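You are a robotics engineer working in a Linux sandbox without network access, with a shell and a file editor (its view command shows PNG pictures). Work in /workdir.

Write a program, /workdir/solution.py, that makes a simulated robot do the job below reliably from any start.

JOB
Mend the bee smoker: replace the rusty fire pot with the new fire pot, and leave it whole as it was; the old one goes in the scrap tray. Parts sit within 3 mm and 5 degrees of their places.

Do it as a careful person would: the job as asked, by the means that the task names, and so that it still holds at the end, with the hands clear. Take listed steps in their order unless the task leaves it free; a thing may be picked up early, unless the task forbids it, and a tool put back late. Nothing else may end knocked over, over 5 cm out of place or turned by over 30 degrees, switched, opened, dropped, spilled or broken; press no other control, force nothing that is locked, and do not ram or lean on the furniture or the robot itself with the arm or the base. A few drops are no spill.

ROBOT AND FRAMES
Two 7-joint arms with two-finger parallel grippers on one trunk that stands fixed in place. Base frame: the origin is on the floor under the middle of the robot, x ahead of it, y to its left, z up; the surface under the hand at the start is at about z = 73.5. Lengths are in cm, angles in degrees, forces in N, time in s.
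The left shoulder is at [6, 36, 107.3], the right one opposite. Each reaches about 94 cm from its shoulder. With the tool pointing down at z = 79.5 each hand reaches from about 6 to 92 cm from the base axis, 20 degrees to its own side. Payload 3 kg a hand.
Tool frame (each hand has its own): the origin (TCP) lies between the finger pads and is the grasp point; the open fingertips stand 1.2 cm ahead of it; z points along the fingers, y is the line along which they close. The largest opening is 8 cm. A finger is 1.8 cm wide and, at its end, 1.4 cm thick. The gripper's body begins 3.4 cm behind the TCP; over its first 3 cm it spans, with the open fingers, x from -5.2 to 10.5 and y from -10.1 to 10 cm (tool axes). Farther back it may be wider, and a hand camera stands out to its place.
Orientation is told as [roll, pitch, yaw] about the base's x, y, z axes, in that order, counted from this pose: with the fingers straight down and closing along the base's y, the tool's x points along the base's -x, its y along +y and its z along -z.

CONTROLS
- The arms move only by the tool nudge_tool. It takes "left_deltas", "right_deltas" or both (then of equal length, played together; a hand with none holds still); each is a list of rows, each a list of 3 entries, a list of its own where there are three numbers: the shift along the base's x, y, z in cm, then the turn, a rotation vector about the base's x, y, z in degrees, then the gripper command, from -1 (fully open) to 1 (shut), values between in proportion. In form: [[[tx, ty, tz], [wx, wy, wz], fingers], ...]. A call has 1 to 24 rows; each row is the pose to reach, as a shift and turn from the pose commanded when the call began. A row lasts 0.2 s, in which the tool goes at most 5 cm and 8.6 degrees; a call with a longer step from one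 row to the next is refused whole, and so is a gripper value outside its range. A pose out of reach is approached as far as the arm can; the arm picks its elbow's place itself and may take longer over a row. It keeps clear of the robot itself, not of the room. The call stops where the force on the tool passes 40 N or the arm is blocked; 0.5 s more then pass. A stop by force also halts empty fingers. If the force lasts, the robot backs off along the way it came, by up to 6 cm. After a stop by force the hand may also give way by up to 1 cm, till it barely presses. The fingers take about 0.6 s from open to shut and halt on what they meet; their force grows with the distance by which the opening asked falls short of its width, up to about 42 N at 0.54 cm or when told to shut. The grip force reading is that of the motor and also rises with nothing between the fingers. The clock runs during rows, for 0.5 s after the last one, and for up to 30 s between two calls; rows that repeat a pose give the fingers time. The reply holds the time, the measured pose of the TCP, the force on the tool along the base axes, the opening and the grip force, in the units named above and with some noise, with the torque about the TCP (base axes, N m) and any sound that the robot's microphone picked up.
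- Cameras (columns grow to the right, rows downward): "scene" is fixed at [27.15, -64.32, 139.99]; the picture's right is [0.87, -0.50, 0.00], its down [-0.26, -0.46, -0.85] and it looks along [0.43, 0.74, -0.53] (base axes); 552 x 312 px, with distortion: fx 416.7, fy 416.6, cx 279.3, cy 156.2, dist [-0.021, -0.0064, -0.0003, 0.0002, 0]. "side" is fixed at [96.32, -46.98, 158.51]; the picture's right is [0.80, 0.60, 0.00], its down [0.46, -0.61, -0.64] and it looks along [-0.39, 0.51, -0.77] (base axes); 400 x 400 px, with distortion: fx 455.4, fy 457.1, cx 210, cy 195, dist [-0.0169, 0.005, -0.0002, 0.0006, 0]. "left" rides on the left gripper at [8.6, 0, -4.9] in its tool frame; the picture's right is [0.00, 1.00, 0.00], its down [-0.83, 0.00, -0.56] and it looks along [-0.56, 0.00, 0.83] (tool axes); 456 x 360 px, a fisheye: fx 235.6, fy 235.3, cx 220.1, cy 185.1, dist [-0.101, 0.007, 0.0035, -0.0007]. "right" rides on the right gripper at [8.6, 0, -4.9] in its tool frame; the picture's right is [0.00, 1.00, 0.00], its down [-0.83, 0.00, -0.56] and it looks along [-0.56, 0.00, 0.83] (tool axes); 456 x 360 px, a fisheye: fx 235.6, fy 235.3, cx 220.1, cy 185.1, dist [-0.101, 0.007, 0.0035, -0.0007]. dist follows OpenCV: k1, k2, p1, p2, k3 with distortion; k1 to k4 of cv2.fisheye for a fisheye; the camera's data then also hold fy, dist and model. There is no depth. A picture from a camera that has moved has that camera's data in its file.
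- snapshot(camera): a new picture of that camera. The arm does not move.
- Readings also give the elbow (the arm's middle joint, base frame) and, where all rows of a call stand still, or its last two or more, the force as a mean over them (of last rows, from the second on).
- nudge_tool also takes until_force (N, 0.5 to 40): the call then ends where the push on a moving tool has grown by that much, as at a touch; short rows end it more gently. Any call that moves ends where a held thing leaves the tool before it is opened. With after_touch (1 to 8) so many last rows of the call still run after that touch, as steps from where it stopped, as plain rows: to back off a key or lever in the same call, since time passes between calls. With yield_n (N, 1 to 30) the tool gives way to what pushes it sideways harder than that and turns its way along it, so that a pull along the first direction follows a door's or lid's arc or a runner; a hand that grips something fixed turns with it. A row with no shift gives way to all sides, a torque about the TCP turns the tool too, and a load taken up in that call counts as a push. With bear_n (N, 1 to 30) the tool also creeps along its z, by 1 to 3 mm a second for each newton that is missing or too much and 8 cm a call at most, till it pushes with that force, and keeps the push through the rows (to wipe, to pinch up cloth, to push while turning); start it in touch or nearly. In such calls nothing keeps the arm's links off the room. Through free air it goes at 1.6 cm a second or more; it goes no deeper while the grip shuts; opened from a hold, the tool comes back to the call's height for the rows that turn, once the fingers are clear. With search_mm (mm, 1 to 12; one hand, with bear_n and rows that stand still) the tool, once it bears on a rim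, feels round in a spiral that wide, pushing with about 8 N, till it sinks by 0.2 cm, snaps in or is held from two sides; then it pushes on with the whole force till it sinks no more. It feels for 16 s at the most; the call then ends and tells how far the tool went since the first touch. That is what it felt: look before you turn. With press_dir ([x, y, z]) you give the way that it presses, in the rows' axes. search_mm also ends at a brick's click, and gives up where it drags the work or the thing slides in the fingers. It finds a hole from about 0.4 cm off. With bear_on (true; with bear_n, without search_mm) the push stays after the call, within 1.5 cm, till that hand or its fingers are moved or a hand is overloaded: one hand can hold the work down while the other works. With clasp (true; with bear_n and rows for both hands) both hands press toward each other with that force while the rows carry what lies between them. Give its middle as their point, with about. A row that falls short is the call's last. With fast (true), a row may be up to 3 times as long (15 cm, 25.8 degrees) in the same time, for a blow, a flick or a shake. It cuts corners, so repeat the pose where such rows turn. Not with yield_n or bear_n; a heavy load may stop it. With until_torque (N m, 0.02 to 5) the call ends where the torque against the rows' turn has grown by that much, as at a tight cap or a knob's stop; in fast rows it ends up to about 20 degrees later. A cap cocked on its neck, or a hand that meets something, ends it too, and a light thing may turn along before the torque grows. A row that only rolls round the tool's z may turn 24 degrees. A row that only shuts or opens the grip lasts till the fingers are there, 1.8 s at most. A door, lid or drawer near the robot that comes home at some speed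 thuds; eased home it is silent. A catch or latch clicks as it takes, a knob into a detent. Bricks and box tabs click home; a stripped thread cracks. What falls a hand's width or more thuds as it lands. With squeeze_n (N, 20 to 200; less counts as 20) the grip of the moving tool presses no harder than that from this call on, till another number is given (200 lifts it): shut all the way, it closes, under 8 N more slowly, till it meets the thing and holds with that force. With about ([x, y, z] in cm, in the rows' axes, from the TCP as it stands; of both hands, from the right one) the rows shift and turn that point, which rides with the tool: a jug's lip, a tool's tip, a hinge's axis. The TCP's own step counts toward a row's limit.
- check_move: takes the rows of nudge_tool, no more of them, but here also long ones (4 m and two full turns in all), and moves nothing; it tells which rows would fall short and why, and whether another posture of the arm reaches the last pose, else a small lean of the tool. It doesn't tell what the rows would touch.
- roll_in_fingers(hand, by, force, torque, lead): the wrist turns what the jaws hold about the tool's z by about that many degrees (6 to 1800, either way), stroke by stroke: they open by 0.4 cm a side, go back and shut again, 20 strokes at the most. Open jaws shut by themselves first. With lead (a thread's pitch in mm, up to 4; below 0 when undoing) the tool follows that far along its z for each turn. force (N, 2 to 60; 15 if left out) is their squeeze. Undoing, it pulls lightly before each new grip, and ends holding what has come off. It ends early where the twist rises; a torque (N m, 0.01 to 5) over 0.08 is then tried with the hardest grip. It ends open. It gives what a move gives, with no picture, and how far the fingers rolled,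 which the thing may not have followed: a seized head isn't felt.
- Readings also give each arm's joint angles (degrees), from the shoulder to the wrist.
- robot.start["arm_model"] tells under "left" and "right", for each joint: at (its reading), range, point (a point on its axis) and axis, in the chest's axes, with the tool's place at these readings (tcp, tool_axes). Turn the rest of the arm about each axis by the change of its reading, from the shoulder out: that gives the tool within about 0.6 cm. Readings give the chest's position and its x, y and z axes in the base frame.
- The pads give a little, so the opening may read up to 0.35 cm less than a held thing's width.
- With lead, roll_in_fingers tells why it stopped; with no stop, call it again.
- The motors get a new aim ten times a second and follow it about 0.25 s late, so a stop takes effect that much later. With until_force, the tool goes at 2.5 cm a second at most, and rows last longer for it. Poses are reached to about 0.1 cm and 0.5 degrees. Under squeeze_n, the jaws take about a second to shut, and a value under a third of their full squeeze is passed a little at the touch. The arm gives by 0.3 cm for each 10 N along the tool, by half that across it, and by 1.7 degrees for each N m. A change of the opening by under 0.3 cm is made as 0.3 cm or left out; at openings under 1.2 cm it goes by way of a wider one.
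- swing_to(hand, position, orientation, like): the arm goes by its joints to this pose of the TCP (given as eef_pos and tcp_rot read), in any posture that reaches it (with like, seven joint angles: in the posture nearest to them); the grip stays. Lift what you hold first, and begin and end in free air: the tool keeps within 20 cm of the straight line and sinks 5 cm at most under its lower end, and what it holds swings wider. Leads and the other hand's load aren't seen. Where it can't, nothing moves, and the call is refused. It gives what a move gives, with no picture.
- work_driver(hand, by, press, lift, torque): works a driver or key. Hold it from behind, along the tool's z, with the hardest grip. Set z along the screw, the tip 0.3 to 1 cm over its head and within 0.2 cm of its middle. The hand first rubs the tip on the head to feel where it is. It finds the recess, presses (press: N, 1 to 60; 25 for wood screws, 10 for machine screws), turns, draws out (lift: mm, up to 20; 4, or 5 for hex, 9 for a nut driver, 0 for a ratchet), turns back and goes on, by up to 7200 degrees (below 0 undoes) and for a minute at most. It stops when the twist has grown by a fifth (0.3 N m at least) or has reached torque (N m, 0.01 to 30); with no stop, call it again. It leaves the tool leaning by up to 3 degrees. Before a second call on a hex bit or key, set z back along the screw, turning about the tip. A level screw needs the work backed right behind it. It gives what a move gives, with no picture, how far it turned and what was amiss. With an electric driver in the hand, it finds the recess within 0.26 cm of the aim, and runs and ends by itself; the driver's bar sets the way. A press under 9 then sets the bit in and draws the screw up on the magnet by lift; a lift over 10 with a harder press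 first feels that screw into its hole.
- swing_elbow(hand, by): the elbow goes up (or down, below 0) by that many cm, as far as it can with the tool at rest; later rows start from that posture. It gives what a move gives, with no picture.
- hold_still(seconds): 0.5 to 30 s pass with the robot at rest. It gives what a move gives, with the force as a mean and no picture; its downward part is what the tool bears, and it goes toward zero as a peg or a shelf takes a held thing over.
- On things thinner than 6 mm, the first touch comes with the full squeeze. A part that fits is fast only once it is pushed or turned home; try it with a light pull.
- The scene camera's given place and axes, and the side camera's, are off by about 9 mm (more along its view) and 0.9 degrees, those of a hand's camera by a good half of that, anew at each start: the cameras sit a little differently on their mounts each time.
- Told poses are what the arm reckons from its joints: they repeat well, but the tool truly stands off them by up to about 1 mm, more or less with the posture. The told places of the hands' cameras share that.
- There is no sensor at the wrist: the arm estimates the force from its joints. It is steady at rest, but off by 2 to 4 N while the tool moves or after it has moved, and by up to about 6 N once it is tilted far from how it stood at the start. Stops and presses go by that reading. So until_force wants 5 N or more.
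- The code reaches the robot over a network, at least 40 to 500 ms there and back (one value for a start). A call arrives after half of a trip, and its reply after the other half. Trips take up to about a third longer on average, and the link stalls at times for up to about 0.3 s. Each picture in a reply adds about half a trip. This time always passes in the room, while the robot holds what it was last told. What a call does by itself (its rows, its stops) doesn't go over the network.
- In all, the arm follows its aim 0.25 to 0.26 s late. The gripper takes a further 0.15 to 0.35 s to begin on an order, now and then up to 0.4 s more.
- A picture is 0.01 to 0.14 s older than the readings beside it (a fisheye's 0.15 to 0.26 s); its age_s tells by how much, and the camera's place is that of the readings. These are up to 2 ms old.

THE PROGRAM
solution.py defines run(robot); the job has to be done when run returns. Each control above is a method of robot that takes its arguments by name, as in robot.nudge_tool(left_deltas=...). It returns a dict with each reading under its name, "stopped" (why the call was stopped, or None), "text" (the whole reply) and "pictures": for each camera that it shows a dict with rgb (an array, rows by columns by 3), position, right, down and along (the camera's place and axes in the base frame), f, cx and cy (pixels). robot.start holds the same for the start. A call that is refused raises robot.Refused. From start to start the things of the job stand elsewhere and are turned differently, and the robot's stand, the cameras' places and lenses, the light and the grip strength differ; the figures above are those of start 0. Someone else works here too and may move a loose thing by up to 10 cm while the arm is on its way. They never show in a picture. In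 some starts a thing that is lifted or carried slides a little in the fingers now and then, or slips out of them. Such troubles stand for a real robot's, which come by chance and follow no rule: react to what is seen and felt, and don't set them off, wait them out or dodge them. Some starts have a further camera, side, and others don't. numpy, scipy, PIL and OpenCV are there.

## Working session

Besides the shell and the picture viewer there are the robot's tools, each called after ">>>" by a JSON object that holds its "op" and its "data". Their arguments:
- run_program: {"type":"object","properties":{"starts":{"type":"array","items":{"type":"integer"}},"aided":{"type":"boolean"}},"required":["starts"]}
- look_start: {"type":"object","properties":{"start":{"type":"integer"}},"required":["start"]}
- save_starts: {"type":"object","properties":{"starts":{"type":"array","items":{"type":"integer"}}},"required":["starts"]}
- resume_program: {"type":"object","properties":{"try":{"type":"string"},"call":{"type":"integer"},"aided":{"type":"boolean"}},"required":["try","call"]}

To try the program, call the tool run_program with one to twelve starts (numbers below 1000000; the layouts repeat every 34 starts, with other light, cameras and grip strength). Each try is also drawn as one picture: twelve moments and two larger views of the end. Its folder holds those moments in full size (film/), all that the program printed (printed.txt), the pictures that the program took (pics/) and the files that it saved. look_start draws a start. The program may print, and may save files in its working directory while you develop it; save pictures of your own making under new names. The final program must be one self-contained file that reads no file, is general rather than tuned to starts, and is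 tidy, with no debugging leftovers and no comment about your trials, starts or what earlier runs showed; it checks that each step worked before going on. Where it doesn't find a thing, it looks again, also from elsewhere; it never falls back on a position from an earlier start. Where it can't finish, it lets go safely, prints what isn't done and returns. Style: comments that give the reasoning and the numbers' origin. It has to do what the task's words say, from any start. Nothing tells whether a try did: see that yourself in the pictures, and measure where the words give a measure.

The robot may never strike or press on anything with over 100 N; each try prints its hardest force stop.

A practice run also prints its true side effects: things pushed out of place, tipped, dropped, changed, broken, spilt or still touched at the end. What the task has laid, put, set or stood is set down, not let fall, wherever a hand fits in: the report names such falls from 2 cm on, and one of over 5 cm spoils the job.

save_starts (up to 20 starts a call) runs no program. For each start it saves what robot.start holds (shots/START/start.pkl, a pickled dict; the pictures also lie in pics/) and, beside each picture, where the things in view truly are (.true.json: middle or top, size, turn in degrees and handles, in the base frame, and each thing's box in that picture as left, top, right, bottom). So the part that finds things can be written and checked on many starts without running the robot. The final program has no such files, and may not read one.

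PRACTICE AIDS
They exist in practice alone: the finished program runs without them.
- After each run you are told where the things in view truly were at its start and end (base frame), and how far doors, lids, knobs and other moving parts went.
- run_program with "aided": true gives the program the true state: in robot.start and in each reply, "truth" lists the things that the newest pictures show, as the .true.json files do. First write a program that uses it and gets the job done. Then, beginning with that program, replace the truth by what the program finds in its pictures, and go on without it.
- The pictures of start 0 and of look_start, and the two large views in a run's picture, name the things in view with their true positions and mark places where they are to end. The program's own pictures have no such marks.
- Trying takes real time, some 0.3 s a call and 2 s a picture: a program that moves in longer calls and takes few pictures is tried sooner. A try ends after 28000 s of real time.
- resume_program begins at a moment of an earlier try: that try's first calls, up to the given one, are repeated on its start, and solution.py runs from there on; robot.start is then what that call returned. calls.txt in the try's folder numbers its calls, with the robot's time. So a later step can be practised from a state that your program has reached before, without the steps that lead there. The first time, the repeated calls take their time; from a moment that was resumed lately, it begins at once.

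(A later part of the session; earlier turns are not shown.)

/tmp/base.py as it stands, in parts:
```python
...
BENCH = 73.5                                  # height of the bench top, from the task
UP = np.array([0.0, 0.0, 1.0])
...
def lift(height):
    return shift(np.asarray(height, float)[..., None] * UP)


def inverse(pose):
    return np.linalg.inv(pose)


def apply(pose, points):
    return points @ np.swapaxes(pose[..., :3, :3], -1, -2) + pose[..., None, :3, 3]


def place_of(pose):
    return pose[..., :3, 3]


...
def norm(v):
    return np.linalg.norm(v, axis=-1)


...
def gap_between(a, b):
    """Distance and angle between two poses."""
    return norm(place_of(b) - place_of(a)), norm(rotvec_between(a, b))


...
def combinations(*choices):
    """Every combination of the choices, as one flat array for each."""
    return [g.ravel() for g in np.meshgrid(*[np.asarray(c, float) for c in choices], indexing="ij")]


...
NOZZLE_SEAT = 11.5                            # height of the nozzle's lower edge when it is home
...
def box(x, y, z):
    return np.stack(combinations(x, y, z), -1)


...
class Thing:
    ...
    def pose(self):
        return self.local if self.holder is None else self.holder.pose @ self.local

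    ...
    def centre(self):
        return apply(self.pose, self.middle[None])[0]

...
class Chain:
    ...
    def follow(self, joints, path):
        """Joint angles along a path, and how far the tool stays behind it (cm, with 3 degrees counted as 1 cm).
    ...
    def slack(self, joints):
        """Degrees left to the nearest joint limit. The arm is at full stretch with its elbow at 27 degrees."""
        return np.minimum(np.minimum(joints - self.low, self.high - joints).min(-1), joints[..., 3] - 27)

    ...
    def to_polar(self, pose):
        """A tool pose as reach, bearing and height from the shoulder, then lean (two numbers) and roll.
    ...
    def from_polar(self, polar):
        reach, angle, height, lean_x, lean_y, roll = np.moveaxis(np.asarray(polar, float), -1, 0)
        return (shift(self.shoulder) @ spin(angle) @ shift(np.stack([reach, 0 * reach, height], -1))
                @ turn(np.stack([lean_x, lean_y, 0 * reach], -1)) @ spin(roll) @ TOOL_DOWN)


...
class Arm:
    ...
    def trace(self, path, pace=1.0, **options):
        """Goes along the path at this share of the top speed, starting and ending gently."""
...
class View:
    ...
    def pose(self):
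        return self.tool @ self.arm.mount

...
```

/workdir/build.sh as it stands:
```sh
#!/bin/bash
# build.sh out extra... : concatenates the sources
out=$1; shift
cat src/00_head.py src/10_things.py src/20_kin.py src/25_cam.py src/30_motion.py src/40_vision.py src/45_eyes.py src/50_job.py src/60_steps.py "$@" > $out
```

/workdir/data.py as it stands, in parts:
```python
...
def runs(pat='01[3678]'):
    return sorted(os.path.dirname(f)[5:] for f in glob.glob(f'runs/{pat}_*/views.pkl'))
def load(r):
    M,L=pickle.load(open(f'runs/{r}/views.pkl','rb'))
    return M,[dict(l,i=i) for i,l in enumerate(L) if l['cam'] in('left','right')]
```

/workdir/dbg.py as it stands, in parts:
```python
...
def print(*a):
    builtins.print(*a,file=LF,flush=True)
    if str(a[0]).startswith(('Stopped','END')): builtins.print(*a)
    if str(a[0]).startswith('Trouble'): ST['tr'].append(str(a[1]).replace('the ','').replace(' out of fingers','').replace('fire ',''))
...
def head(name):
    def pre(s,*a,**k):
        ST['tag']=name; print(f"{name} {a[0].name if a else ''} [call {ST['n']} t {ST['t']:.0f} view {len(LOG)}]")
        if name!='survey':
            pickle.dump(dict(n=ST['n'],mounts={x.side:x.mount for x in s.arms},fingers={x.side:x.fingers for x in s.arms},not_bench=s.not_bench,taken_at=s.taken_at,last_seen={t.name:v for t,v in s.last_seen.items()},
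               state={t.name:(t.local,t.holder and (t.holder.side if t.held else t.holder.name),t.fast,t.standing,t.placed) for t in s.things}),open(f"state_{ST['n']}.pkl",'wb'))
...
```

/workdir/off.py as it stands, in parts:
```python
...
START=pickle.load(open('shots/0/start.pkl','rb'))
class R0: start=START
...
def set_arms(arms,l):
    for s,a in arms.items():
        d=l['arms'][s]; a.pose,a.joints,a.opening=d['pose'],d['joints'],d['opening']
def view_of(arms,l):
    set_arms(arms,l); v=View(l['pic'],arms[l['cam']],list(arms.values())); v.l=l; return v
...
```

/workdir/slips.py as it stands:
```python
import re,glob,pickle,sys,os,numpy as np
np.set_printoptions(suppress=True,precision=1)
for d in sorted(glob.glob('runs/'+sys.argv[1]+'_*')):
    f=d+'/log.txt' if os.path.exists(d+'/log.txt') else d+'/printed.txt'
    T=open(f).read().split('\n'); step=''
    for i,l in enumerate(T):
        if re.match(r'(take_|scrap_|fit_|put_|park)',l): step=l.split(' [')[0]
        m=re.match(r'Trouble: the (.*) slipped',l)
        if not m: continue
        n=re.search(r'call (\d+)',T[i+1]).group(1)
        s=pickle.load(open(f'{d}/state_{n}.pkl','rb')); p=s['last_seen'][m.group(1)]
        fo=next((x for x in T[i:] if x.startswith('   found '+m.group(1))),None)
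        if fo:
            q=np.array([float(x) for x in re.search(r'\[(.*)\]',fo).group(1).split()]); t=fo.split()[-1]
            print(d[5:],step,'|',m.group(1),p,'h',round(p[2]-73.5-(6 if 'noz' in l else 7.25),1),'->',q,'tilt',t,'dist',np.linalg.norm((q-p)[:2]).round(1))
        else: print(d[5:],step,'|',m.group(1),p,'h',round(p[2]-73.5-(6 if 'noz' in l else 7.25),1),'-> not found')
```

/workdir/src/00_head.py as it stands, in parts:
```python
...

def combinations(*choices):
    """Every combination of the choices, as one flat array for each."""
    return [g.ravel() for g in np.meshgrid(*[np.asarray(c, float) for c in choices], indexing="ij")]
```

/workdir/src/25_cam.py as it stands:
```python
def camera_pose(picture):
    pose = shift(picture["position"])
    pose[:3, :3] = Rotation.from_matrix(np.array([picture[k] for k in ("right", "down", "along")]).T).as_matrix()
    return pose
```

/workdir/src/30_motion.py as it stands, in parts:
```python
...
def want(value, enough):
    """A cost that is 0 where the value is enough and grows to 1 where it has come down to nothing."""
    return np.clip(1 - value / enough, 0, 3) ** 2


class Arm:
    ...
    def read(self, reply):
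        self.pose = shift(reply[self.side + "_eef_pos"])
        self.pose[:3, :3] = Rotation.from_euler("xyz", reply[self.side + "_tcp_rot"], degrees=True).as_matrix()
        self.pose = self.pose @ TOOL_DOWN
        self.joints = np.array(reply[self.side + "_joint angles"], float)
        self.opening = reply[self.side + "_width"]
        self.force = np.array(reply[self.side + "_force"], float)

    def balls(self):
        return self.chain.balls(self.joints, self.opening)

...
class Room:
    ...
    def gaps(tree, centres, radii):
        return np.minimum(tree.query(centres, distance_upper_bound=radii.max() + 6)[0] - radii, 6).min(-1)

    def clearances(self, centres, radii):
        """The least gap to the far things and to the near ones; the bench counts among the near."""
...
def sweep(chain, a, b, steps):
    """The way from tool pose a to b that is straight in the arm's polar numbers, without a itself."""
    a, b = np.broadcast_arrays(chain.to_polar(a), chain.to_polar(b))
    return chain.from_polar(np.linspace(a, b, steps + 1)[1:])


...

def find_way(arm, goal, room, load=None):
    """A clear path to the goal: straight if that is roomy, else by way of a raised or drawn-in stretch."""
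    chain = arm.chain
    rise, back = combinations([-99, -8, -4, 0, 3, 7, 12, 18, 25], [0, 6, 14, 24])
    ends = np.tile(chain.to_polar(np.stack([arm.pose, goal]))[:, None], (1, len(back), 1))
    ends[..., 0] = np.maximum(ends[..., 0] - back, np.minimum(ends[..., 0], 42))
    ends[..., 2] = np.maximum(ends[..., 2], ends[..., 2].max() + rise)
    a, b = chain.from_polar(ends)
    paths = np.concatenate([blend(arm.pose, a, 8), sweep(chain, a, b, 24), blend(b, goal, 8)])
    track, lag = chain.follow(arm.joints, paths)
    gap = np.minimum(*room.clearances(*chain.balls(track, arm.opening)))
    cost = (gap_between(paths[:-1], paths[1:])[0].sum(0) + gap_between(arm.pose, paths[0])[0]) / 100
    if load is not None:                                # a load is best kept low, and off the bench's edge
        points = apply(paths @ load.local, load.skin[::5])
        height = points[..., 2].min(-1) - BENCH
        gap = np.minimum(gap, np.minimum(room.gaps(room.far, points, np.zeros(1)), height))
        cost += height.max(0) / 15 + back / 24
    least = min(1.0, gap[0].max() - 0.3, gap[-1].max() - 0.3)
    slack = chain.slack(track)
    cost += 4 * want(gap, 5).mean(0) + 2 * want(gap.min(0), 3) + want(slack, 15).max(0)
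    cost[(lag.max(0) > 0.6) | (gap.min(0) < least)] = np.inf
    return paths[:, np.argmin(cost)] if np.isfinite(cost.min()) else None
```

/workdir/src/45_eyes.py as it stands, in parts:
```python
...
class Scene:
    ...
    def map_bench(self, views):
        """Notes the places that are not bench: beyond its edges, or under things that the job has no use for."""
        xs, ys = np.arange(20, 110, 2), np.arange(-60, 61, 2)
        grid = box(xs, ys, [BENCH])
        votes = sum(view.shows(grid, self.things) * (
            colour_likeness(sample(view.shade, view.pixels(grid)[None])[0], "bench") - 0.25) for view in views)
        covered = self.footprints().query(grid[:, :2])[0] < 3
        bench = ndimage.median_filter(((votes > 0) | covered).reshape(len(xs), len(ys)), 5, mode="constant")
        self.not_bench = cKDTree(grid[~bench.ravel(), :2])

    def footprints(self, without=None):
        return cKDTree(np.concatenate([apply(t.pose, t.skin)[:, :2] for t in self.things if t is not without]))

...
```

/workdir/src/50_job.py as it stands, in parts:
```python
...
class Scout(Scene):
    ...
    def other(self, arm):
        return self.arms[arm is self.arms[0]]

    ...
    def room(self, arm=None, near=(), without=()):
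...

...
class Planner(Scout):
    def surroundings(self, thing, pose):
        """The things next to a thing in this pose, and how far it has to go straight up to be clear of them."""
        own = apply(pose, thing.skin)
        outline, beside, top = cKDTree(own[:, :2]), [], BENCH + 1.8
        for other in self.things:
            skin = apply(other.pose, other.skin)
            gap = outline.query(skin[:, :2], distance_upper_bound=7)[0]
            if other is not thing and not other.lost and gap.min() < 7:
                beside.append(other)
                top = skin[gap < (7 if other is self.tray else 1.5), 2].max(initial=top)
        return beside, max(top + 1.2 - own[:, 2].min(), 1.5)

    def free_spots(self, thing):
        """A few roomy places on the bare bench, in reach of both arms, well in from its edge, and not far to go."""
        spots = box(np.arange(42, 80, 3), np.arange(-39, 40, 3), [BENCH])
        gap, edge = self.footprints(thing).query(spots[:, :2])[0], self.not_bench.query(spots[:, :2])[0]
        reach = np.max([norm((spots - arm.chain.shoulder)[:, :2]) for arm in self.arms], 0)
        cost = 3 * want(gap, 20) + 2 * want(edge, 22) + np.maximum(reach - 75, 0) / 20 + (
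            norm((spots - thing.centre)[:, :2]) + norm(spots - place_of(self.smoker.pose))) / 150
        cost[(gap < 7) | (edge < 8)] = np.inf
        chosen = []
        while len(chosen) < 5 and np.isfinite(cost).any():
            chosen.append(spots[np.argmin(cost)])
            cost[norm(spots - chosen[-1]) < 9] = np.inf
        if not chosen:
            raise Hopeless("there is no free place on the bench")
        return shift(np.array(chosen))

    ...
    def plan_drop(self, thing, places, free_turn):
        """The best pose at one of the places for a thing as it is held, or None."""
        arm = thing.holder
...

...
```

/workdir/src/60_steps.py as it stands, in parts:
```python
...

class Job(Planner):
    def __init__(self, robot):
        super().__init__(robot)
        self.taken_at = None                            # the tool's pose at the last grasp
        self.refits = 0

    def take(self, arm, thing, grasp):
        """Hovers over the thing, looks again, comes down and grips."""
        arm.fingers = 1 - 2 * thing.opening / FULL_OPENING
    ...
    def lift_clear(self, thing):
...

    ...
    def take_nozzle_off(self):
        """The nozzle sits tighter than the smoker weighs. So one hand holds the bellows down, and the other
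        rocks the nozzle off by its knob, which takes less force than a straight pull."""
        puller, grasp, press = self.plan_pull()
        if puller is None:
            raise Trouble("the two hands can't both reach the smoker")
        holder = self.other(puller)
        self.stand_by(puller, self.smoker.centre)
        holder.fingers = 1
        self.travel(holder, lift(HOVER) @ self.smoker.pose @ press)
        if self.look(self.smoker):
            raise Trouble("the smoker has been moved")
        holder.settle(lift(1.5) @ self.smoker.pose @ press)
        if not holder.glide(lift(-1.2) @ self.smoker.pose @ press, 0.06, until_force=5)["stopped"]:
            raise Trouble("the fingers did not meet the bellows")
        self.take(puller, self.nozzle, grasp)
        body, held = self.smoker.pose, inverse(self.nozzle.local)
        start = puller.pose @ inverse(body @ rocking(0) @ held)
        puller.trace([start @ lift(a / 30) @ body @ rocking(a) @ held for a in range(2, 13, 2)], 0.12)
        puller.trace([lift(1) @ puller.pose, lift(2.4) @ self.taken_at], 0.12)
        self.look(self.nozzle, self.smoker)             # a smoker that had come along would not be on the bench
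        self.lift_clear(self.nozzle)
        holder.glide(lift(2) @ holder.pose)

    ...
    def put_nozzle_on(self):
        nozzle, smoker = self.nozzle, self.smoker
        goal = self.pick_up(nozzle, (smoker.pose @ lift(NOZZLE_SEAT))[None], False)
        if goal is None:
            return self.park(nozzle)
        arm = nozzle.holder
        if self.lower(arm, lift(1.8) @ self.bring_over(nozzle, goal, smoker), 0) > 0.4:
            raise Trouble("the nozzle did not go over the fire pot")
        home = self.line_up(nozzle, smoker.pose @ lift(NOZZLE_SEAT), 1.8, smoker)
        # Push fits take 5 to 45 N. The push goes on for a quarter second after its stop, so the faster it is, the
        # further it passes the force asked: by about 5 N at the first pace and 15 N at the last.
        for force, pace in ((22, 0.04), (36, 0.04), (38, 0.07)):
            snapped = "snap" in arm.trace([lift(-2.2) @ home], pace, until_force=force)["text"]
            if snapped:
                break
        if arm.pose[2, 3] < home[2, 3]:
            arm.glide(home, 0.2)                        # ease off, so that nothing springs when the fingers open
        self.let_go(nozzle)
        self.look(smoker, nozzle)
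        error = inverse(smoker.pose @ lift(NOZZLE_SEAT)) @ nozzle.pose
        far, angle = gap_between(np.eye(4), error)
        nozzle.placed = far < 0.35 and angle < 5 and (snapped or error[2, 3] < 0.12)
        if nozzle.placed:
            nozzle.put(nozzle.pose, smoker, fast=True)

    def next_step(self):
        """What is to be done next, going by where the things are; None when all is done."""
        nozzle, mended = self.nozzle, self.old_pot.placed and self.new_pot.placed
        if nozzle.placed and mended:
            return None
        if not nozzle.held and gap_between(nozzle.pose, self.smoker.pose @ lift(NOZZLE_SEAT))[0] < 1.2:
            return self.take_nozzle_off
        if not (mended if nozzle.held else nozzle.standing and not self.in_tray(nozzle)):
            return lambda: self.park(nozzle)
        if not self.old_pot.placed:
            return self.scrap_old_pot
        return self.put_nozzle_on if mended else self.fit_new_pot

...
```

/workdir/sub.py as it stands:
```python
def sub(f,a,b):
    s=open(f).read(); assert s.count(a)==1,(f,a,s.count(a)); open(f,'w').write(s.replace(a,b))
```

View /workdir/v/a.png

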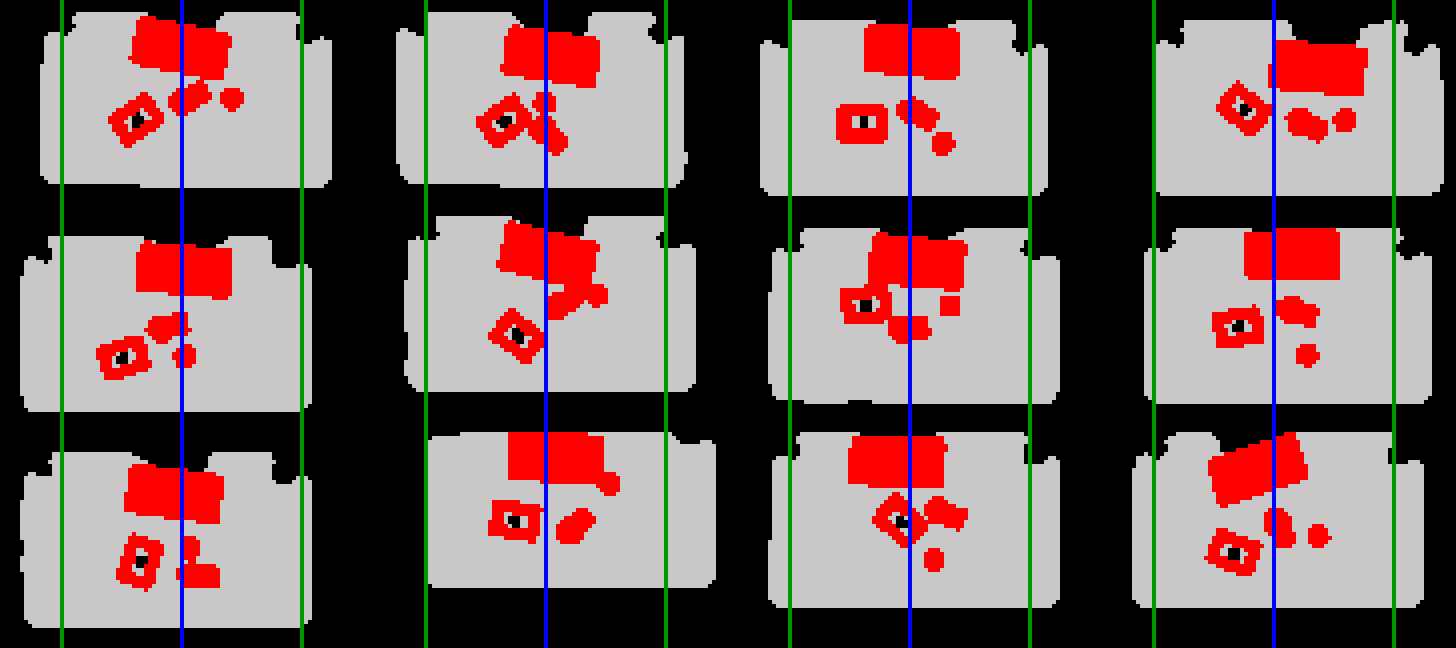

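```bash
cd /workdir && export OMP_NUM_THREADS=1 OPENBLAS_NUM_THREADS=1; python - <<'EOF'
from sub import sub
s=open('src/30_motion.py').read()
i=s.index('def find_way')
s=s[:i]+'''def find_way(arm, goal, room, load=None):
    """A clear path to the goal, in three legs: straight if that is roomy, else by way of a raised or drawn-in
    stretch, or level with one step up or down on the way."""
    chain = arm.chain
    start, end = chain.to_polar(np.stack([arm.pose, goal]))
    rise, back = combinations([-99, -8, -4, 0, 3, 7, 12, 18, 25], [0, 6, 14, 24])
    raised = np.tile(np.stack([start, end])[:, None], (1, len(back), 1))
    raised[..., 0] = np.maximum(raised[..., 0] - back, np.minimum(raised[..., 0], 42))
    raised[..., 2] = np.maximum(raised[..., 2], raised[..., 2].max() + rise)
    stepped = np.tile(np.linspace(start, end, 14)[1:-1], (2, 1, 1))
    stepped[..., 2] = [[start[2]], [end[2]]]
    a, b = np.concatenate([raised, stepped], 1)
    legs = ((start, a, 12), (a, b, 20), (b, end, 12))
    paths = chain.from_polar(np.concatenate([np.linspace(p, q, steps + 1)[1:] for p, q, steps in legs]))
    track, lag = chain.follow(arm.joints, paths)
    gap = np.minimum(*room.clearances(*chain.balls(track, arm.opening)))
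    strides = norm(np.diff(place_of(paths), axis=0, prepend=place_of(paths[:1])))
    cost = strides.sum(0) / 100
    if load is not None:        # Should it fall, it had best fall from low down and well in from the bench's edge.
        points = apply(paths @ load.local, load.skin[::5])
        height = points[..., 2].min(-1) - BENCH
        gap = np.minimum(gap, 2 * np.minimum(room.gaps(room.far, points, np.zeros(1)), height) - 0.8)
        cost += (strides * height).sum(0) / 200 + np.maximum(min(start[0], end[0]) - a[:, 0], 0) / 12
    least = min(1.0, gap[0].max() - 0.3, gap[-1].max() - 0.3)
    cost += 4 * want(gap, 5).mean(0) + 2 * want(gap.min(0), 3) + want(chain.slack(track), 15).max(0)
    cost[(lag.max(0) > 0.6) | (gap.min(0) < least)] = np.inf
    return paths[:, np.argmin(cost)] if np.isfinite(cost.min()) else None

'''
open('src/30_motion.py','w').write(s)
sub('src/45_eyes.py','''np.arange(20, 110, 2), np.arange(-60, 61, 2)
''','''np.arange(20, 122, 2), np.arange(-84, 85, 2)
''')
sub('src/45_eyes.py','''        covered = self.footprints().query(grid[:, :2])[0] < 3
        bench = ndimage.median_filter(((votes > 0) | covered).reshape(len(xs), len(ys)), 5, mode="constant")
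''','''        covered = ndimage.binary_fill_holes(self.footprints().query(grid[:, :2])[0].reshape(len(xs), -1) < 3)
        bench = ndimage.median_filter((votes.reshape(len(xs), -1) > 0) | covered, 5, mode="constant")
''')
sub('src/50_job.py','''        """A few roomy places on the bare bench, in reach of both arms, well in from its edge, and not far to go."""
        spots = box(np.arange(42, 80, 3), np.arange(-39, 40, 3), [BENCH])
''','''        """A few roomy places on the bare bench that are not far to go. They lie well in from its edge, since what
        falls can tumble 30 cm, and in reach of both arms, unless the one that takes the nozzle off can put it on."""
        spots = box(np.arange(42, 88, 3), np.arange(-48, 49, 3), [BENCH])
''')
sub('src/50_job.py','''        reach = np.max([norm((spots - arm.chain.shoulder)[:, :2]) for arm in self.arms], 0)
        cost = 3 * want(gap, 20) + 2 * want(edge, 22) + np.maximum(reach - 75, 0) / 20 + (
''','''        arms = [thing.holder] if thing is self.nozzle and thing.held else self.arms
        reach = np.max([norm((spots - arm.chain.shoulder)[:, :2]) for arm in arms], 0)
        cost = 3 * want(gap, 18) + 3 * want(edge, 38) + np.maximum(reach - 75, 0) / 20 + (
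''')
sub('src/50_job.py','while len(chosen) < 5 and','while len(chosen) < 6 and')
# tight flag
sub('src/60_steps.py','''        self.refits = 0
''','''        self.tight = True                               # whether the nozzle may be snapped onto the can
        self.refits = 0

    def listen(self, reply):
        self.tight &= "heard: pop" not in reply["text"]
        super().listen(reply)
''')
sub('src/60_steps.py','''        self.lift_clear(self.nozzle)
        holder.glide''','''        self.tight = False
        self.lift_clear(self.nozzle)
        holder.glide''')
sub('src/60_steps.py','''        # Push fits take''','''        self.tight = True
        # Push fits take''')
sub('src/60_steps.py','''        if not nozzle.held and gap_between(nozzle.pose, self.smoker.pose @ lift(NOZZLE_SEAT))[0] < 1.2:
''','''        if self.tight and not nozzle.held and gap_between(nozzle.pose, self.smoker.pose @ lift(NOZZLE_SEAT))[0] < 1:
''')
sub('dbg.py',"taken_at=s.taken_at,","taken_at=s.taken_at,tight=s.tight,")
EOF
grep -h "heard" runs/02[012]_*/log.txt runs/02[01]_*/printed.txt | sed "s/.*\['/'/" | sort | uniq -c; grep -n "blend" src/*.py
cat > k9.py <<'EOF'
exec(open('off.py').read())
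def job_at(r,n):
    """Job with the state saved at call n"""
    M,L=load(r); st=pickle.load(open(f'runs/{r}/state_{n}.pkl','rb'))
    R0.start=dict(START,arm_model=M); J=Job(R0); arms={a.side:a for a in J.arms}
    l=[l for l in L if l['n']<=n][-1]; set_arms(arms,l)
    for s,a in arms.items(): a.mount=st['mounts'][s]
    by={t.name:t for t in J.things}
    for t in J.things:
        loc,h,t.fast,t.standing,t.placed=st['state'][t.name]
        t.local=loc; t.holder=None if not h else arms[h] if h in arms else by[h]
    J.not_bench=st['not_bench']
    return J,arms,L
def goto(arm,goal):
    arm.joints=arm.chain.follow(arm.joints,sweep(arm.chain,arm.pose,goal,20))[0][-1]; arm.pose=goal
if __name__=='__main__':
  import re
  for r in runs('022'):
    n=int(re.search(r'park nozzle \[call (\d+)',open(f'runs/{r}/log.txt').read()).group(1))
    J,arms,L=job_at(r,n); nz=J.nozzle
    if not nz.held: continue
    arm=nz.holder; o=J.other(arm)
    J.map_bench([view_of(arms,L[i]) for i in range(10)]); set_arms(arms,L[15])
    o.joints,o.pose=L[17]['arms'][o.side]['joints'],L[17]['arms'][o.side]['pose']
    goto(arm,lift(J.surroundings(nz,nz.pose)[1])@arm.pose)
    t=time.time(); sp=J.free_spots(nz); goal=J.plan_drop(nz,sp,True)
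    h=J.surroundings(nz,goal)[1]+0.6
    P=find_way(arm,lift(h)@goal@inverse(nz.local),J.room(arm),nz)
    Q=place_of(P@nz.local)
    print(r,arm.side,'smoker',J.smoker.pose[:2,3].round(),'goal',goal[:2,3],'rank',np.argmin(norm(place_of(sp)-place_of(goal))),'edge',J.not_bench.query(goal[:2,3])[0].round(),'gap',J.footprints(nz).query(goal[:2,3])[0].round(),'vias',(Q[[0,11,31,43]]-BENCH*UP).round().tolist(),round(time.time()-t,1))
EOF
python k9.py
```

```text
     22 'heard: pop']
     18 'heard: snap']
      5 'heard: thud']
      2 'heard: thud, thud']
      1 'heard: thud, thud, thud']
src/00_head.py:96:def blend(a, b, steps):Traceback (most recent call last):
  File "/workdir/k9.py", line 30, in <module>
    print(r,arm.side,'smoker',J.smoker.pose[:2,3].round(),'goal',goal[:2,3],'rank',np.argmin(norm(place_of(sp)-place_of(goal))),'edge',J.not_bench.query(goal[:2,3])[0].round(),'gap',J.footprints(nz).query(goal[:2,3])[0].round(),'vias',(Q[[0,11,31,43]]-BENCH*UP).round().tolist(),round(time.time()-t,1))
                                                                                                                                       ^^^^^^^^^^^^^^^^^^^^^^^^^^^^^^^^^^^^^^
AttributeError: 'float' object has no attribute 'round'
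```

```bash
cd /workdir && export OMP_NUM_THREADS=1 OPENBLAS_NUM_THREADS=1; sed -i "s/J.not_bench.query(goal\[:2,3\])\[0\].round()/round(J.not_bench.query(goal[:2,3])[0])/; s/J.footprints(nz).query(goal\[:2,3\])\[0\].round()/round(J.footprints(nz).query(goal[:2,3])[0])/" k9.py; python - <<'EOF'
from sub import sub
s=open('src/00_head.py').read()
i=s.index('def blend'); j=s.index('def combinations')
open('src/00_head.py','w').write(s[:i]+s[j:])
sub('src/60_steps.py','''        self.tight &= "heard: pop" not in reply["text"]
''','''        self.tight &= not heard("pop", reply)
''')
sub('src/60_steps.py','''            snapped = "snap" in arm.trace([lift(-2.2) @ home], pace, until_force=force)["text"]
''','''            snapped = heard("snap", arm.trace([lift(-2.2) @ home], pace, until_force=force))
''')
sub('src/60_steps.py','''class Job(Planner):''','''def heard(sound, reply):
    return any(line.startswith("heard") and sound in line for line in reply["text"].splitlines())


class Job(Planner):''')
EOF
python k9.py
```

```text
022_start14 left smoker [72.  0.] goal [ 57. -15.] rank 0 edge 29 gap 16 vias [[72.0, -1.0, 16.0], [62.0, -11.0, 16.0], [62.0, -11.0, 4.0], [57.0, -15.0, 4.0]] 2.0
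022_start16 left smoker [58.  2.] goal [81. 36.] rank 0 edge 36 gap 18 vias [[59.0, 3.0, 16.0], [76.0, 23.0, 16.0], [76.0, 23.0, 4.0], [81.0, 36.0, 4.0]] 1.4
022_start17 left smoker [68.  0.] goal [81. 33.] rank 0 edge 33 gap 13 vias [[68.0, 0.0, 16.0], [75.0, 11.0, 16.0], [75.0, 11.0, 4.0], [81.0, 33.0, 4.0]] 1.2
022_start18 right smoker [ 62. -13.] goal [51.  0.] rank 0 edge 27 gap 13 vias [[62.0, -13.0, 16.0], [53.0, -2.0, 16.0], [53.0, -2.0, 4.0], [51.0, 0.0, 4.0]] 1.2
022_start20 left smoker [66. 11.] goal [75. 30.] rank 0 edge 39 gap 16 vias [[67.0, 11.0, 16.0], [72.0, 21.0, 16.0], [72.0, 21.0, 4.0], [75.0, 30.0, 4.0]] 1.2
022_start21 left smoker [77. -5.] goal [81. 33.] rank 0 edge 37 gap 17 vias [[78.0, -5.0, 16.0], [81.0, 7.0, 16.0], [81.0, 7.0, 4.0], [81.0, 33.0, 4.0]] 1.0
022_start22 left smoker [66.  5.] goal [ 57. -21.] rank 0 edge 29 gap 17 vias [[66.0, 3.0, 16.0], [61.0, -13.0, 16.0], [61.0, -13.0, 4.0], [57.0, -21.0, 4.0]] 1.3
022_start23 left smoker [76. -8.] goal [63. -3.] rank 0 edge 35 gap 10 vias [[75.0, -8.0, 16.0], [66.0, -4.0, 16.0], [66.0, -4.0, 5.0], [63.0, -3.0, 5.0]] 1.5
022_start24 left smoker [51. -4.] goal [69. 42.] rank 0 edge 38 gap 17 vias [[53.0, -2.0, 16.0], [68.0, 30.0, 16.0], [68.0, 30.0, 4.0], [69.0, 42.0, 4.0]] 1.1
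022_start31 left smoker [ 73. -12.] goal [66. 39.] rank 0 edge 23 gap 15 vias [[72.0, -11.0, 16.0], [62.0, -4.0, 16.0], [52.0, 38.0, 4.0], [66.0, 39.0, 4.0]] 1.0
022_start32 left smoker [ 83. -14.] goal [69. 30.] rank 0 edge 35 gap 18 vias [[83.0, -11.0, 16.0], [74.0, 22.0, 16.0], [74.0, 22.0, 4.0], [69.0, 30.0, 4.0]] 1.5
022_start33 left smoker [79. -1.] goal [81. 39.] rank 0 edge 33 gap 15 vias [[79.0, -1.0, 16.0], [81.0, 11.0, 16.0], [81.0, 11.0, 4.0], [81.0, 39.0, 4.0]] 1.4
```

```bash
cd /workdir && export OMP_NUM_THREADS=1 OPENBLAS_NUM_THREADS=1; python - <<'EOF'
from sub import sub
s=open('src/50_job.py').read()
i=s.index('    def free_spots'); j=s.index('        chosen = []')
s=s[:i]+'''    def free_spots(self, thing):
        """A few roomy places on the bare bench, with a short and open way to them. They lie well in from its edge,
        as what falls can tumble 30 cm, and in reach of both arms, unless the nozzle's own hand can put it back."""
        spots = box(np.arange(42, 88, 3), np.arange(-48, 49, 3), [BENCH])
        taken, here = self.footprints(thing), thing.centre[:2]
        gap, edge = taken.query(spots[:, :2])[0], self.not_bench.query(spots[:, :2])[0]
        on_the_way = taken.query(np.linspace(here, spots[:, :2], 6)[3:])[0].min(0)
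        arms = [thing.holder] if thing is self.nozzle and thing.held else self.arms
        reach = np.max([norm((spots - arm.chain.shoulder)[:, :2]) for arm in arms], 0)
        cost = (3 * want(gap, 18) + 3 * want(edge, 34) + want(on_the_way, 6) / 2 + np.maximum(reach - 75, 0) / 20
                + (norm(spots[:, :2] - here) + norm(spots - place_of(self.smoker.pose))) / 80)
        cost[(gap < 7) | (edge < 8)] = np.inf
'''+s[j:]
open('src/50_job.py','w').write(s)
sub('src/50_job.py','[], BENCH + 1.8','[], BENCH + 1')
EOF
python k9.py
```

```text
022_start14 left smoker [72.  0.] goal [ 57. -15.] rank 0 edge 29 gap 16 vias [[72.0, -1.0, 16.0], [62.0, -11.0, 16.0], [62.0, -11.0, 3.0], [57.0, -15.0, 3.0]] 2.0
022_start16 left smoker [58.  2.] goal [ 63. -18.] rank 0 edge 35 gap 14 vias [[58.0, 0.0, 16.0], [62.0, -13.0, 16.0], [62.0, -13.0, 3.0], [63.0, -18.0, 3.0]] 2.4
022_start17 left smoker [68.  0.] goal [51.  0.] rank 0 edge 27 gap 12 vias [[66.0, -1.0, 16.0], [52.0, -0.0, 16.0], [52.0, -0.0, 3.0], [51.0, -0.0, 3.0]] 2.3
022_start18 right smoker [ 62. -13.] goal [51.  0.] rank 0 edge 27 gap 13 vias [[62.0, -12.0, 16.0], [52.0, -1.0, 16.0], [52.0, -1.0, 3.0], [51.0, 0.0, 3.0]] 1.7
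022_start20 left smoker [66. 11.] goal [75. 30.] rank 0 edge 39 gap 16 vias [[67.0, 11.0, 16.0], [72.0, 21.0, 16.0], [72.0, 21.0, 3.0], [75.0, 30.0, 3.0]] 1.7
022_start21 left smoker [77. -5.] goal [ 60. -15.] rank 0 edge 26 gap 16 vias [[77.0, -6.0, 16.0], [66.0, -13.0, 16.0], [66.0, -13.0, 3.0], [60.0, -15.0, 3.0]] 1.9
022_start22 left smoker [66.  5.] goal [57. 21.] rank 0 edge 27 gap 14 vias [[66.0, 5.0, 16.0], [61.0, 15.0, 16.0], [61.0, 15.0, 3.0], [57.0, 21.0, 3.0]] 1.3
022_start23 left smoker [76. -8.] goal [60. -3.] rank 0 edge 32 gap 11 vias [[75.0, -8.0, 16.0], [65.0, -5.0, 16.0], [65.0, -5.0, 5.0], [60.0, -3.0, 5.0]] 1.6
022_start24 left smoker [51. -4.] goal [ 66. -21.] rank 0 edge 40 gap 14 vias [[52.0, -5.0, 16.0], [63.0, -17.0, 16.0], [63.0, -17.0, 3.0], [66.0, -21.0, 3.0]] 2.0
022_start31 left smoker [ 73. -12.] goal [63.  0.] rank 0 edge 19 gap 10 vias [[73.0, -11.0, 16.0], [66.0, -4.0, 16.0], [66.0, -4.0, 5.0], [63.0, -0.0, 5.0]] 1.3
022_start32 left smoker [ 83. -14.] goal [66. 33.] rank 0 edge 32 gap 22 vias [[83.0, -14.0, 16.0], [78.0, -11.0, 16.0], [60.0, 33.0, 3.0], [66.0, 33.0, 3.0]] 1.5
022_start33 left smoker [79. -1.] goal [78. 15.] rank 0 edge 36 gap 10 vias [[78.0, -1.0, 16.0], [78.0, 10.0, 16.0], [78.0, 10.0, 5.0], [78.0, 15.0, 5.0]] 2.2
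```

```bash
cd /workdir && ./build.sh solution.py dbg.py && python -c "import solution"; rm -f log.txt
```

```text
(no output)
```

>>> {"op": "run_program", "data": {"starts": [17,24,102,103,105,106,107,109,113,127,128,129], "aided": true}}

```text
start 17: the program ran to its end; ended at 388 s after 153 calls; force stops 0; side effects: none; picture: runs/026_start17/film.png
truly, at the start (base frame, cm): bee smoker middle [65.9, -4.0, 79.9], turned -115.0 degrees; new fire pot middle [51.4, -16.4, 80.7], turned -40.0 degrees; smoker nozzle middle [67.6, -0.3, 91.0], turned -115.0 degrees; porch scrap top [61.3, 23.9, 73.9], turned -90.0 degrees; scrap tray middle [61.3, 23.9, 75.0], turned -90.0 degrees
truly, at the end (base frame, cm): bee smoker middle [66.4, -2.9, 79.9], turned -115.0 degrees; new fire pot middle [67.9, 0.4, 81.2], turned -32.0 degrees; smoker nozzle middle [68.1, 0.7, 91.0], turned -115.0 degrees; rusty fire pot middle [61.3, 23.8, 81.2], turned -89.0 degrees; porch scrap top [61.3, 23.9, 73.9], turned -90.0 degrees; scrap tray middle [61.3, 23.9, 75.0], turned -90.0 degrees
END nozzle [0.12 0.02 0.  ] yaw 0.0 tilt 1 cpu 73 ['new pot slipped', 'new pot slipped']

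start 24: the program ran to its end; ended at 335 s after 139 calls; force stops 0; side effects: none; picture: runs/026_start24/film.png
truly, at the start (base frame, cm): bee smoker middle [51.1, -8.2, 79.9], turned -94.0 degrees; new fire pot middle [64.8, -4.1, 80.7], turned 31.0 degrees; smoker nozzle middle [51.4, -4.2, 91.0], turned -94.0 degrees; porch scrap top [58.0, 20.7, 73.9], turned 162.0 degrees; scrap tray middle [58.0, 20.7, 75.0], turned 162.0 degrees
truly, at the end (base frame, cm): bee smoker middle [51.1, -7.6, 79.9], turned -95.0 degrees; new fire pot middle [51.2, -4.1, 81.2], turned 20.0 degrees; smoker nozzle middle [51.4, -3.6, 91.0], turned -95.0 degrees; rusty fire pot middle [58.0, 20.7, 81.2], turned -78.0 degrees; porch scrap top [58.0, 20.7, 73.9], turned 162.0 degrees; scrap tray middle [58.0, 20.7, 75.0], turned 162.0 degrees
END nozzle [ 0.09 -0.05  0.  ] yaw 0.0 tilt 0 cpu 59 ['new pot slipped']

start 102: the program ran to its end; ended at 298 s after 138 calls; force stops 0; side effects: none; picture: runs/026_start102/film.png
truly, at the start (base frame, cm): bee smoker middle [73.9, -18.1, 79.9], turned -97.0 degrees; new fire pot middle [63.5, -19.2, 80.7], turned -79.0 degrees; smoker nozzle middle [74.4, -14.1, 91.0], turned -97.0 degrees; porch scrap top [66.8, 19.1, 73.9], turned -102.0 degrees; scrap tray middle [66.8, 19.1, 75.0], turned -102.0 degrees
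truly, at the end (base frame, cm): bee smoker middle [74.0, -17.6, 79.9], turned -96.0 degrees; new fire pot middle [74.4, -14.1, 81.2], turned -80.0 degrees; smoker nozzle middle [74.4, -13.6, 91.0], turned -97.0 degrees; rusty fire pot middle [66.7, 19.2, 81.2], turned -78.0 degrees; porch scrap top [66.8, 19.1, 73.9], turned -102.0 degrees; scrap tray middle [66.8, 19.1, 75.0], turned -102.0 degrees
END nozzle [ 0.08 -0.02  0.  ] yaw -1.0 tilt 0 cpu 61 ['rusty pot slipped']

start 103: the program ran to its end; ended at 263 s after 118 calls; force stops 0; side effects: none; picture: runs/026_start103/film.png
truly, at the start (base frame, cm): bee smoker middle [70.0, -17.3, 79.9], turned -163.0 degrees; new fire pot middle [67.5, -35.0, 80.7], turned 96.0 degrees; smoker nozzle middle [73.9, -16.1, 91.0], turned -163.0 degrees; porch scrap top [86.7, 12.0, 73.9], turned -127.0 degrees
truly, at the end (base frame, cm): bee smoker middle [70.7, -17.1, 79.9], turned -162.0 degrees; new fire pot middle [74.0, -16.0, 81.2], turned 99.0 degrees; smoker nozzle middle [74.5, -15.9, 91.0], turned -163.0 degrees; rusty fire pot middle [86.7, 11.9, 81.2], turned -142.0 degrees; porch scrap top [86.7, 12.0, 73.9], turned -127.0 degrees
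END nozzle [0.12 0.03 0.  ] yaw -1.0 tilt 0 cpu 48 []

start 105: the program ran to its end; ended at 289 s after 115 calls; force stops 0; side effects: none; picture: runs/026_start105/film.png
truly, at the start (base frame, cm): bee smoker middle [73.5, -18.7, 79.9], turned -160.0 degrees; new fire pot middle [75.1, -38.4, 80.7], turned -151.0 degrees; smoker nozzle middle [77.3, -17.4, 91.0], turned -160.0 degrees; porch scrap top [62.7, 6.0, 73.9], turned -65.0 degrees; scrap tray middle [62.7, 6.0, 75.0], turned -65.0 degrees
truly, at the end (base frame, cm): bee smoker middle [74.8, -18.5, 79.9], turned -160.0 degrees; new fire pot middle [78.2, -17.3, 81.2], turned -141.0 degrees; smoker nozzle middle [78.6, -17.1, 91.0], turned -160.0 degrees; rusty fire pot middle [62.7, 5.8, 81.2], turned -141.0 degrees; porch scrap top [62.7, 6.0, 73.9], turned -65.0 degrees
END nozzle [ 0.05 -0.02  0.  ] yaw 0.0 tilt 0 cpu 52 []

start 106: the program ran to its end; ended at 284 s after 123 calls; force stops 0; side effects: none; picture: runs/026_start106/film.png
truly, at the start (base frame, cm): bee smoker middle [74.7, -0.5, 79.9], turned -147.0 degrees; new fire pot middle [48.6, 2.7, 80.7], turned 48.0 degrees; smoker nozzle middle [78.1, 1.7, 91.0], turned -147.0 degrees; porch scrap top [53.7, 23.6, 73.9], turned -120.0 degrees; scrap tray middle [53.7, 23.6, 75.0], turned -120.0 degrees
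truly, at the end (base frame, cm): bee smoker middle [74.9, -0.2, 79.9], turned -148.0 degrees; new fire pot middle [77.8, 1.8, 81.2], turned 9.0 degrees; smoker nozzle middle [78.3, 1.9, 91.0], turned -148.0 degrees; rusty fire pot middle [53.7, 23.4, 81.2], turned -120.0 degrees; porch scrap top [53.7, 23.6, 73.9], turned -120.0 degrees; scrap tray middle [53.7, 23.6, 75.0], turned -120.0 degrees
END nozzle [0.1  0.02 0.  ] yaw 0.0 tilt 0 cpu 55 ['nozzle has been moved']

start 107: the program ran to its end; ended at 302 s after 132 calls; force stops 0; side effects: none; picture: runs/026_start107/film.png
truly, at the start (base frame, cm): bee smoker middle [69.9, -18.9, 79.9], turned -111.0 degrees; new fire pot middle [84.6, -33.3, 80.7], turned -51.0 degrees; smoker nozzle middle [71.4, -15.1, 91.0], turned -111.0 degrees; porch scrap top [68.6, 9.6, 73.9], turned -67.0 degrees; scrap tray middle [68.6, 9.6, 75.0], turned -67.0 degrees
truly, at the end (base frame, cm): bee smoker middle [70.3, -17.7, 79.9], turned -111.0 degrees; new fire pot middle [71.6, -14.4, 81.2], turned -40.0 degrees; smoker nozzle middle [71.7, -14.0, 91.0], turned -112.0 degrees; rusty fire pot middle [68.6, 9.5, 81.2], turned -97.0 degrees; porch scrap top [68.6, 9.6, 73.9], turned -67.0 degrees
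END nozzle [ 0.14 -0.02  0.  ] yaw -1.0 tilt 0 cpu 62 ['nozzle slipped']

start 109: the program ran to its end; ended at 243 s after 112 calls; force stops 0; side effects: none; picture: runs/026_start109/film.png
truly, at the start (base frame, cm): bee smoker middle [70.7, -15.4, 79.9], turned -120.0 degrees; new fire pot middle [68.4, -31.2, 80.7], turned -93.0 degrees; smoker nozzle middle [72.7, -11.9, 91.0], turned -120.0 degrees; porch scrap top [78.5, 3.8, 73.9], turned 16.0 degrees
truly, at the end (base frame, cm): bee smoker middle [71.2, -15.2, 79.9], turned -121.0 degrees; new fire pot middle [73.0, -12.1, 81.2], turned -76.0 degrees; smoker nozzle middle [73.2, -11.8, 91.0], turned -120.0 degrees; rusty fire pot middle [78.4, 3.7, 81.2], turned -133.0 degrees; porch scrap top [78.5, 3.8, 73.9], turned 16.0 degrees
END nozzle [ 0.16 -0.04  0.  ] yaw 1.0 tilt 0 cpu 52 []

start 113: the program ran to its end; ended at 229 s after 110 calls; force stops 0; side effects: none; picture: runs/026_start113/film.png
truly, at the start (base frame, cm): bee smoker middle [71.2, -2.3, 79.9], turned -39.0 degrees; new fire pot middle [55.4, -9.1, 80.7], turned 126.0 degrees; smoker nozzle middle [68.1, 0.2, 91.0], turned -39.0 degrees; porch scrap top [82.0, 26.3, 73.9], turned -54.0 degrees
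truly, at the end (base frame, cm): bee smoker middle [70.8, -2.0, 79.9], turned -39.0 degrees; new fire pot middle [68.1, 0.1, 81.2], turned 133.0 degrees; smoker nozzle middle [67.7, 0.5, 91.0], turned -38.0 degrees; rusty fire pot middle [82.1, 26.3, 81.2], turned -9.0 degrees; porch scrap top [82.0, 26.3, 73.9], turned -54.0 degrees
END nozzle [ 0.12 -0.01  0.  ] yaw 1.0 tilt 1 cpu 45 []

start 127: the program ran to its end; ended at 349 s after 139 calls; force stops 0; side effects: none; picture: runs/026_start127/film.png
truly, at the start (base frame, cm): bee smoker middle [80.3, -15.8, 79.9], turned -124.0 degrees; new fire pot middle [56.3, -33.8, 80.7], turned -157.0 degrees; smoker nozzle middle [82.5, -12.4, 91.0], turned -124.0 degrees; porch scrap top [59.0, 2.4, 73.9], turned -65.0 degrees
truly, at the end (base frame, cm): bee smoker middle [80.6, -15.3, 79.9], turned -125.0 degrees; new fire pot middle [82.7, -12.5, 81.2], turned -144.0 degrees; smoker nozzle middle [82.9, -12.1, 91.0], turned -125.0 degrees; rusty fire pot middle [59.0, 2.2, 81.2], turned -107.0 degrees; porch scrap top [59.0, 2.4, 73.9], turned -65.0 degrees
END nozzle [0.16 0.05 0.  ] yaw 0.0 tilt 0 cpu 54 ['new pot slipped']

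start 128: the program ran to its end; ended at 271 s after 116 calls; force stops 0; side effects: none; picture: runs/026_start128/film.png
truly, at the start (base frame, cm): bee smoker middle [80.6, -16.9, 79.9], turned -83.0 degrees; new fire pot middle [61.7, -33.4, 80.7], turned -114.0 degrees; smoker nozzle middle [80.1, -12.9, 91.0], turned -83.0 degrees; porch scrap top [59.4, 8.0, 73.9], turned -114.0 degrees; scrap tray middle [59.4, 8.0, 75.0], turned -114.0 degrees
truly, at the end (base frame, cm): bee smoker middle [80.5, -16.6, 79.9], turned -83.0 degrees; new fire pot middle [80.0, -13.0, 81.2], turned -97.0 degrees; smoker nozzle middle [80.0, -12.6, 91.0], turned -82.0 degrees; rusty fire pot middle [59.5, 8.0, 81.2], turned -53.0 degrees; porch scrap top [59.4, 8.0, 73.9], turned -114.0 degrees
END nozzle [ 0.07 -0.01  0.  ] yaw 1.0 tilt 0 cpu 49 []

start 129: the program ran to its end; ended at 237 s after 113 calls; force stops 0; side effects: none; picture: runs/026_start129/film.png
truly, at the start (base frame, cm): bee smoker middle [61.4, 5.0, 79.9], turned -58.0 degrees; new fire pot middle [83.5, 8.8, 80.7], turned -90.0 degrees; smoker nozzle middle [59.2, 8.4, 91.0], turned -58.0 degrees; porch scrap top [69.9, 29.4, 73.9], turned -104.0 degrees
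truly, at the end (base frame, cm): bee smoker middle [61.2, 5.5, 79.9], turned -56.0 degrees; new fire pot middle [59.2, 8.4, 81.2], turned -102.0 degrees; smoker nozzle middle [59.0, 8.8, 91.1], turned -56.0 degrees; rusty fire pot middle [69.9, 29.4, 81.2], turned -29.0 degrees; porch scrap top [69.9, 29.4, 73.9], turned -104.0 degrees; scrap tray middle [69.9, 29.4, 75.0], turned -104.0 degrees
END nozzle [0.13 0.02 0.1 ] yaw 0.0 tilt 1 cpu 44 []
```

```bash
cd /workdir; python slips.py 026; grep -h "OFF\|lower\|locate.* 0\.[0-6]" runs/026_*/log.txt | cut -c1-150 | head -50; grep -h "push" runs/026_*/log.txt | awk '{print $2}' | sort | uniq -c; grep -h "pot off" runs/026_*/log.txt | tr '\n' ' '
```

```text
026_start102 scrap_old_pot  | rusty fire pot [72.   4.8 85.5] h 4.8 -> [73.2 -0.8 80.8] tilt 0 dist 5.7
026_start107 put_nozzle_on  | nozzle [57. -9. 87.] h 7.5 -> [ 56.5 -12.1  79.5] tilt 0 dist 3.1
026_start127 fit_new_pot  | new fire pot [ 56.3 -33.8  83. ] h 2.2 -> [ 56.3 -33.9  80.8] tilt 0 dist 0.1
026_start17 fit_new_pot  | new fire pot [67.8  0.1 83.8] h 3.1 -> [67.7  0.3 81.2] tilt 0 dist 0.2
026_start17 fit_new_pot  | new fire pot [67.7  0.3 93.7] h 13.0 -> [67.6  0.4 81.2] tilt 0 dist 0.1
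026_start24 fit_new_pot  | new fire pot [61.6 -4.3 92.8] h 12.0 -> [61.7 -4.2 80.8] tilt 0 dist 0.2
      OFF look view 21 rusty fire pot  [-0.04 -0.25 -0.05] yaw 0 tilt 0 believed 0.0
      locate rusty fire pot 1.01 share 0.87 col 0.52 n 119 [73.2 -0.8 80.8] 0
      locate smoker 0.61 share 0.44 col 0.37 n 680 [ 70.  -17.7  79.9] 0
      locate leaflet 0.77 share 0.53 col 0.54 n 318 [100.3  -3.4  86.8] 0
      OFF look view 11 smoker  [0.14 0.24 0.01] yaw 0.4 tilt 0 believed 0.1
      locate nozzle 0.95 share 0.88 col 0.35 n 147 [ 56.5 -12.2  79.5] 0
      locate nozzle 1.07 share 0.86 col 0.53 n 243 [ 56.5 -12.1  79.5] 0
      OFF look view 11 smoker  [0.04 0.26 0.01] yaw 0.5 tilt 0 believed 0.1
      locate scrap tray 0.55 share 0.65 col 0.14 n 55 [81.9 26.1 75. ] 0
      locate new fire pot 0.95 share 0.78 col 0.50 n 161 [ 56.4 -33.9  80.8] 0
      locate new fire pot 1.02 share 0.67 col 0.80 n 230 [ 56.3 -33.9  80.8] 0
      locate leaflet 0.75 share 0.58 col 0.44 n 207 [101.6 -12.8  86.8] 0
      locate rusty fire pot 0.76 share 0.66 col 0.41 n 107 [59.   2.  81.2] 0
      OFF look view 41 smoker  [-0.16  0.24  0.01] yaw -0.7 tilt 0 believed 0.1
      OFF look view 41 rusty fire pot  [-0.01  0.3   0.05] yaw 0 tilt 0 believed 0.0
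      locate smoker 0.73 share 0.56 col 0.38 n 880 [60.3  4.7 79.9] 0
      locate leaflet 0.76 share 0.58 col 0.37 n 1712 [104.5  12.1  86.8] 0
      OFF look view 11 smoker  [-0.03 -0.26 -0.02] yaw -0.1 tilt 0 believed 0.0
      locate new fire pot 0.91 share 0.91 col 0.43 n 65 [67.6  0.3 81.2] 0
      locate new fire pot 1.18 share 0.91 col 0.78 n 136 [67.7  0.3 81.2] 0
      locate new fire pot 0.86 share 0.85 col 0.42 n 65 [67.5  0.2 81.2] 0
      locate new fire pot 1.16 share 0.87 col 0.80 n 136 [67.6  0.4 81.2] 0
      locate new fire pot 0.84 share 0.82 col 0.26 n 141 [61.7 -4.3 80.8] 0
     12 22
      5 36
   pot off [-0.02 -0.04] True    pot off [ 0.06 -0.04] True    pot off [-0.05  0.01] True    pot off [ 0.   -0.11] True    pot off [ 0.03 -0.01] True    pot off [ 0.04 -0.03] True    pot off [ 0.11 -0.  ] True    pot off [-0.04  0.03] True    pot off [-0.02 -0.05] True    pot off [ 0.02 -0.04] True    pot off [-0.05  0.1 ] True    pot off [ 0.11 -0.16] True 
```

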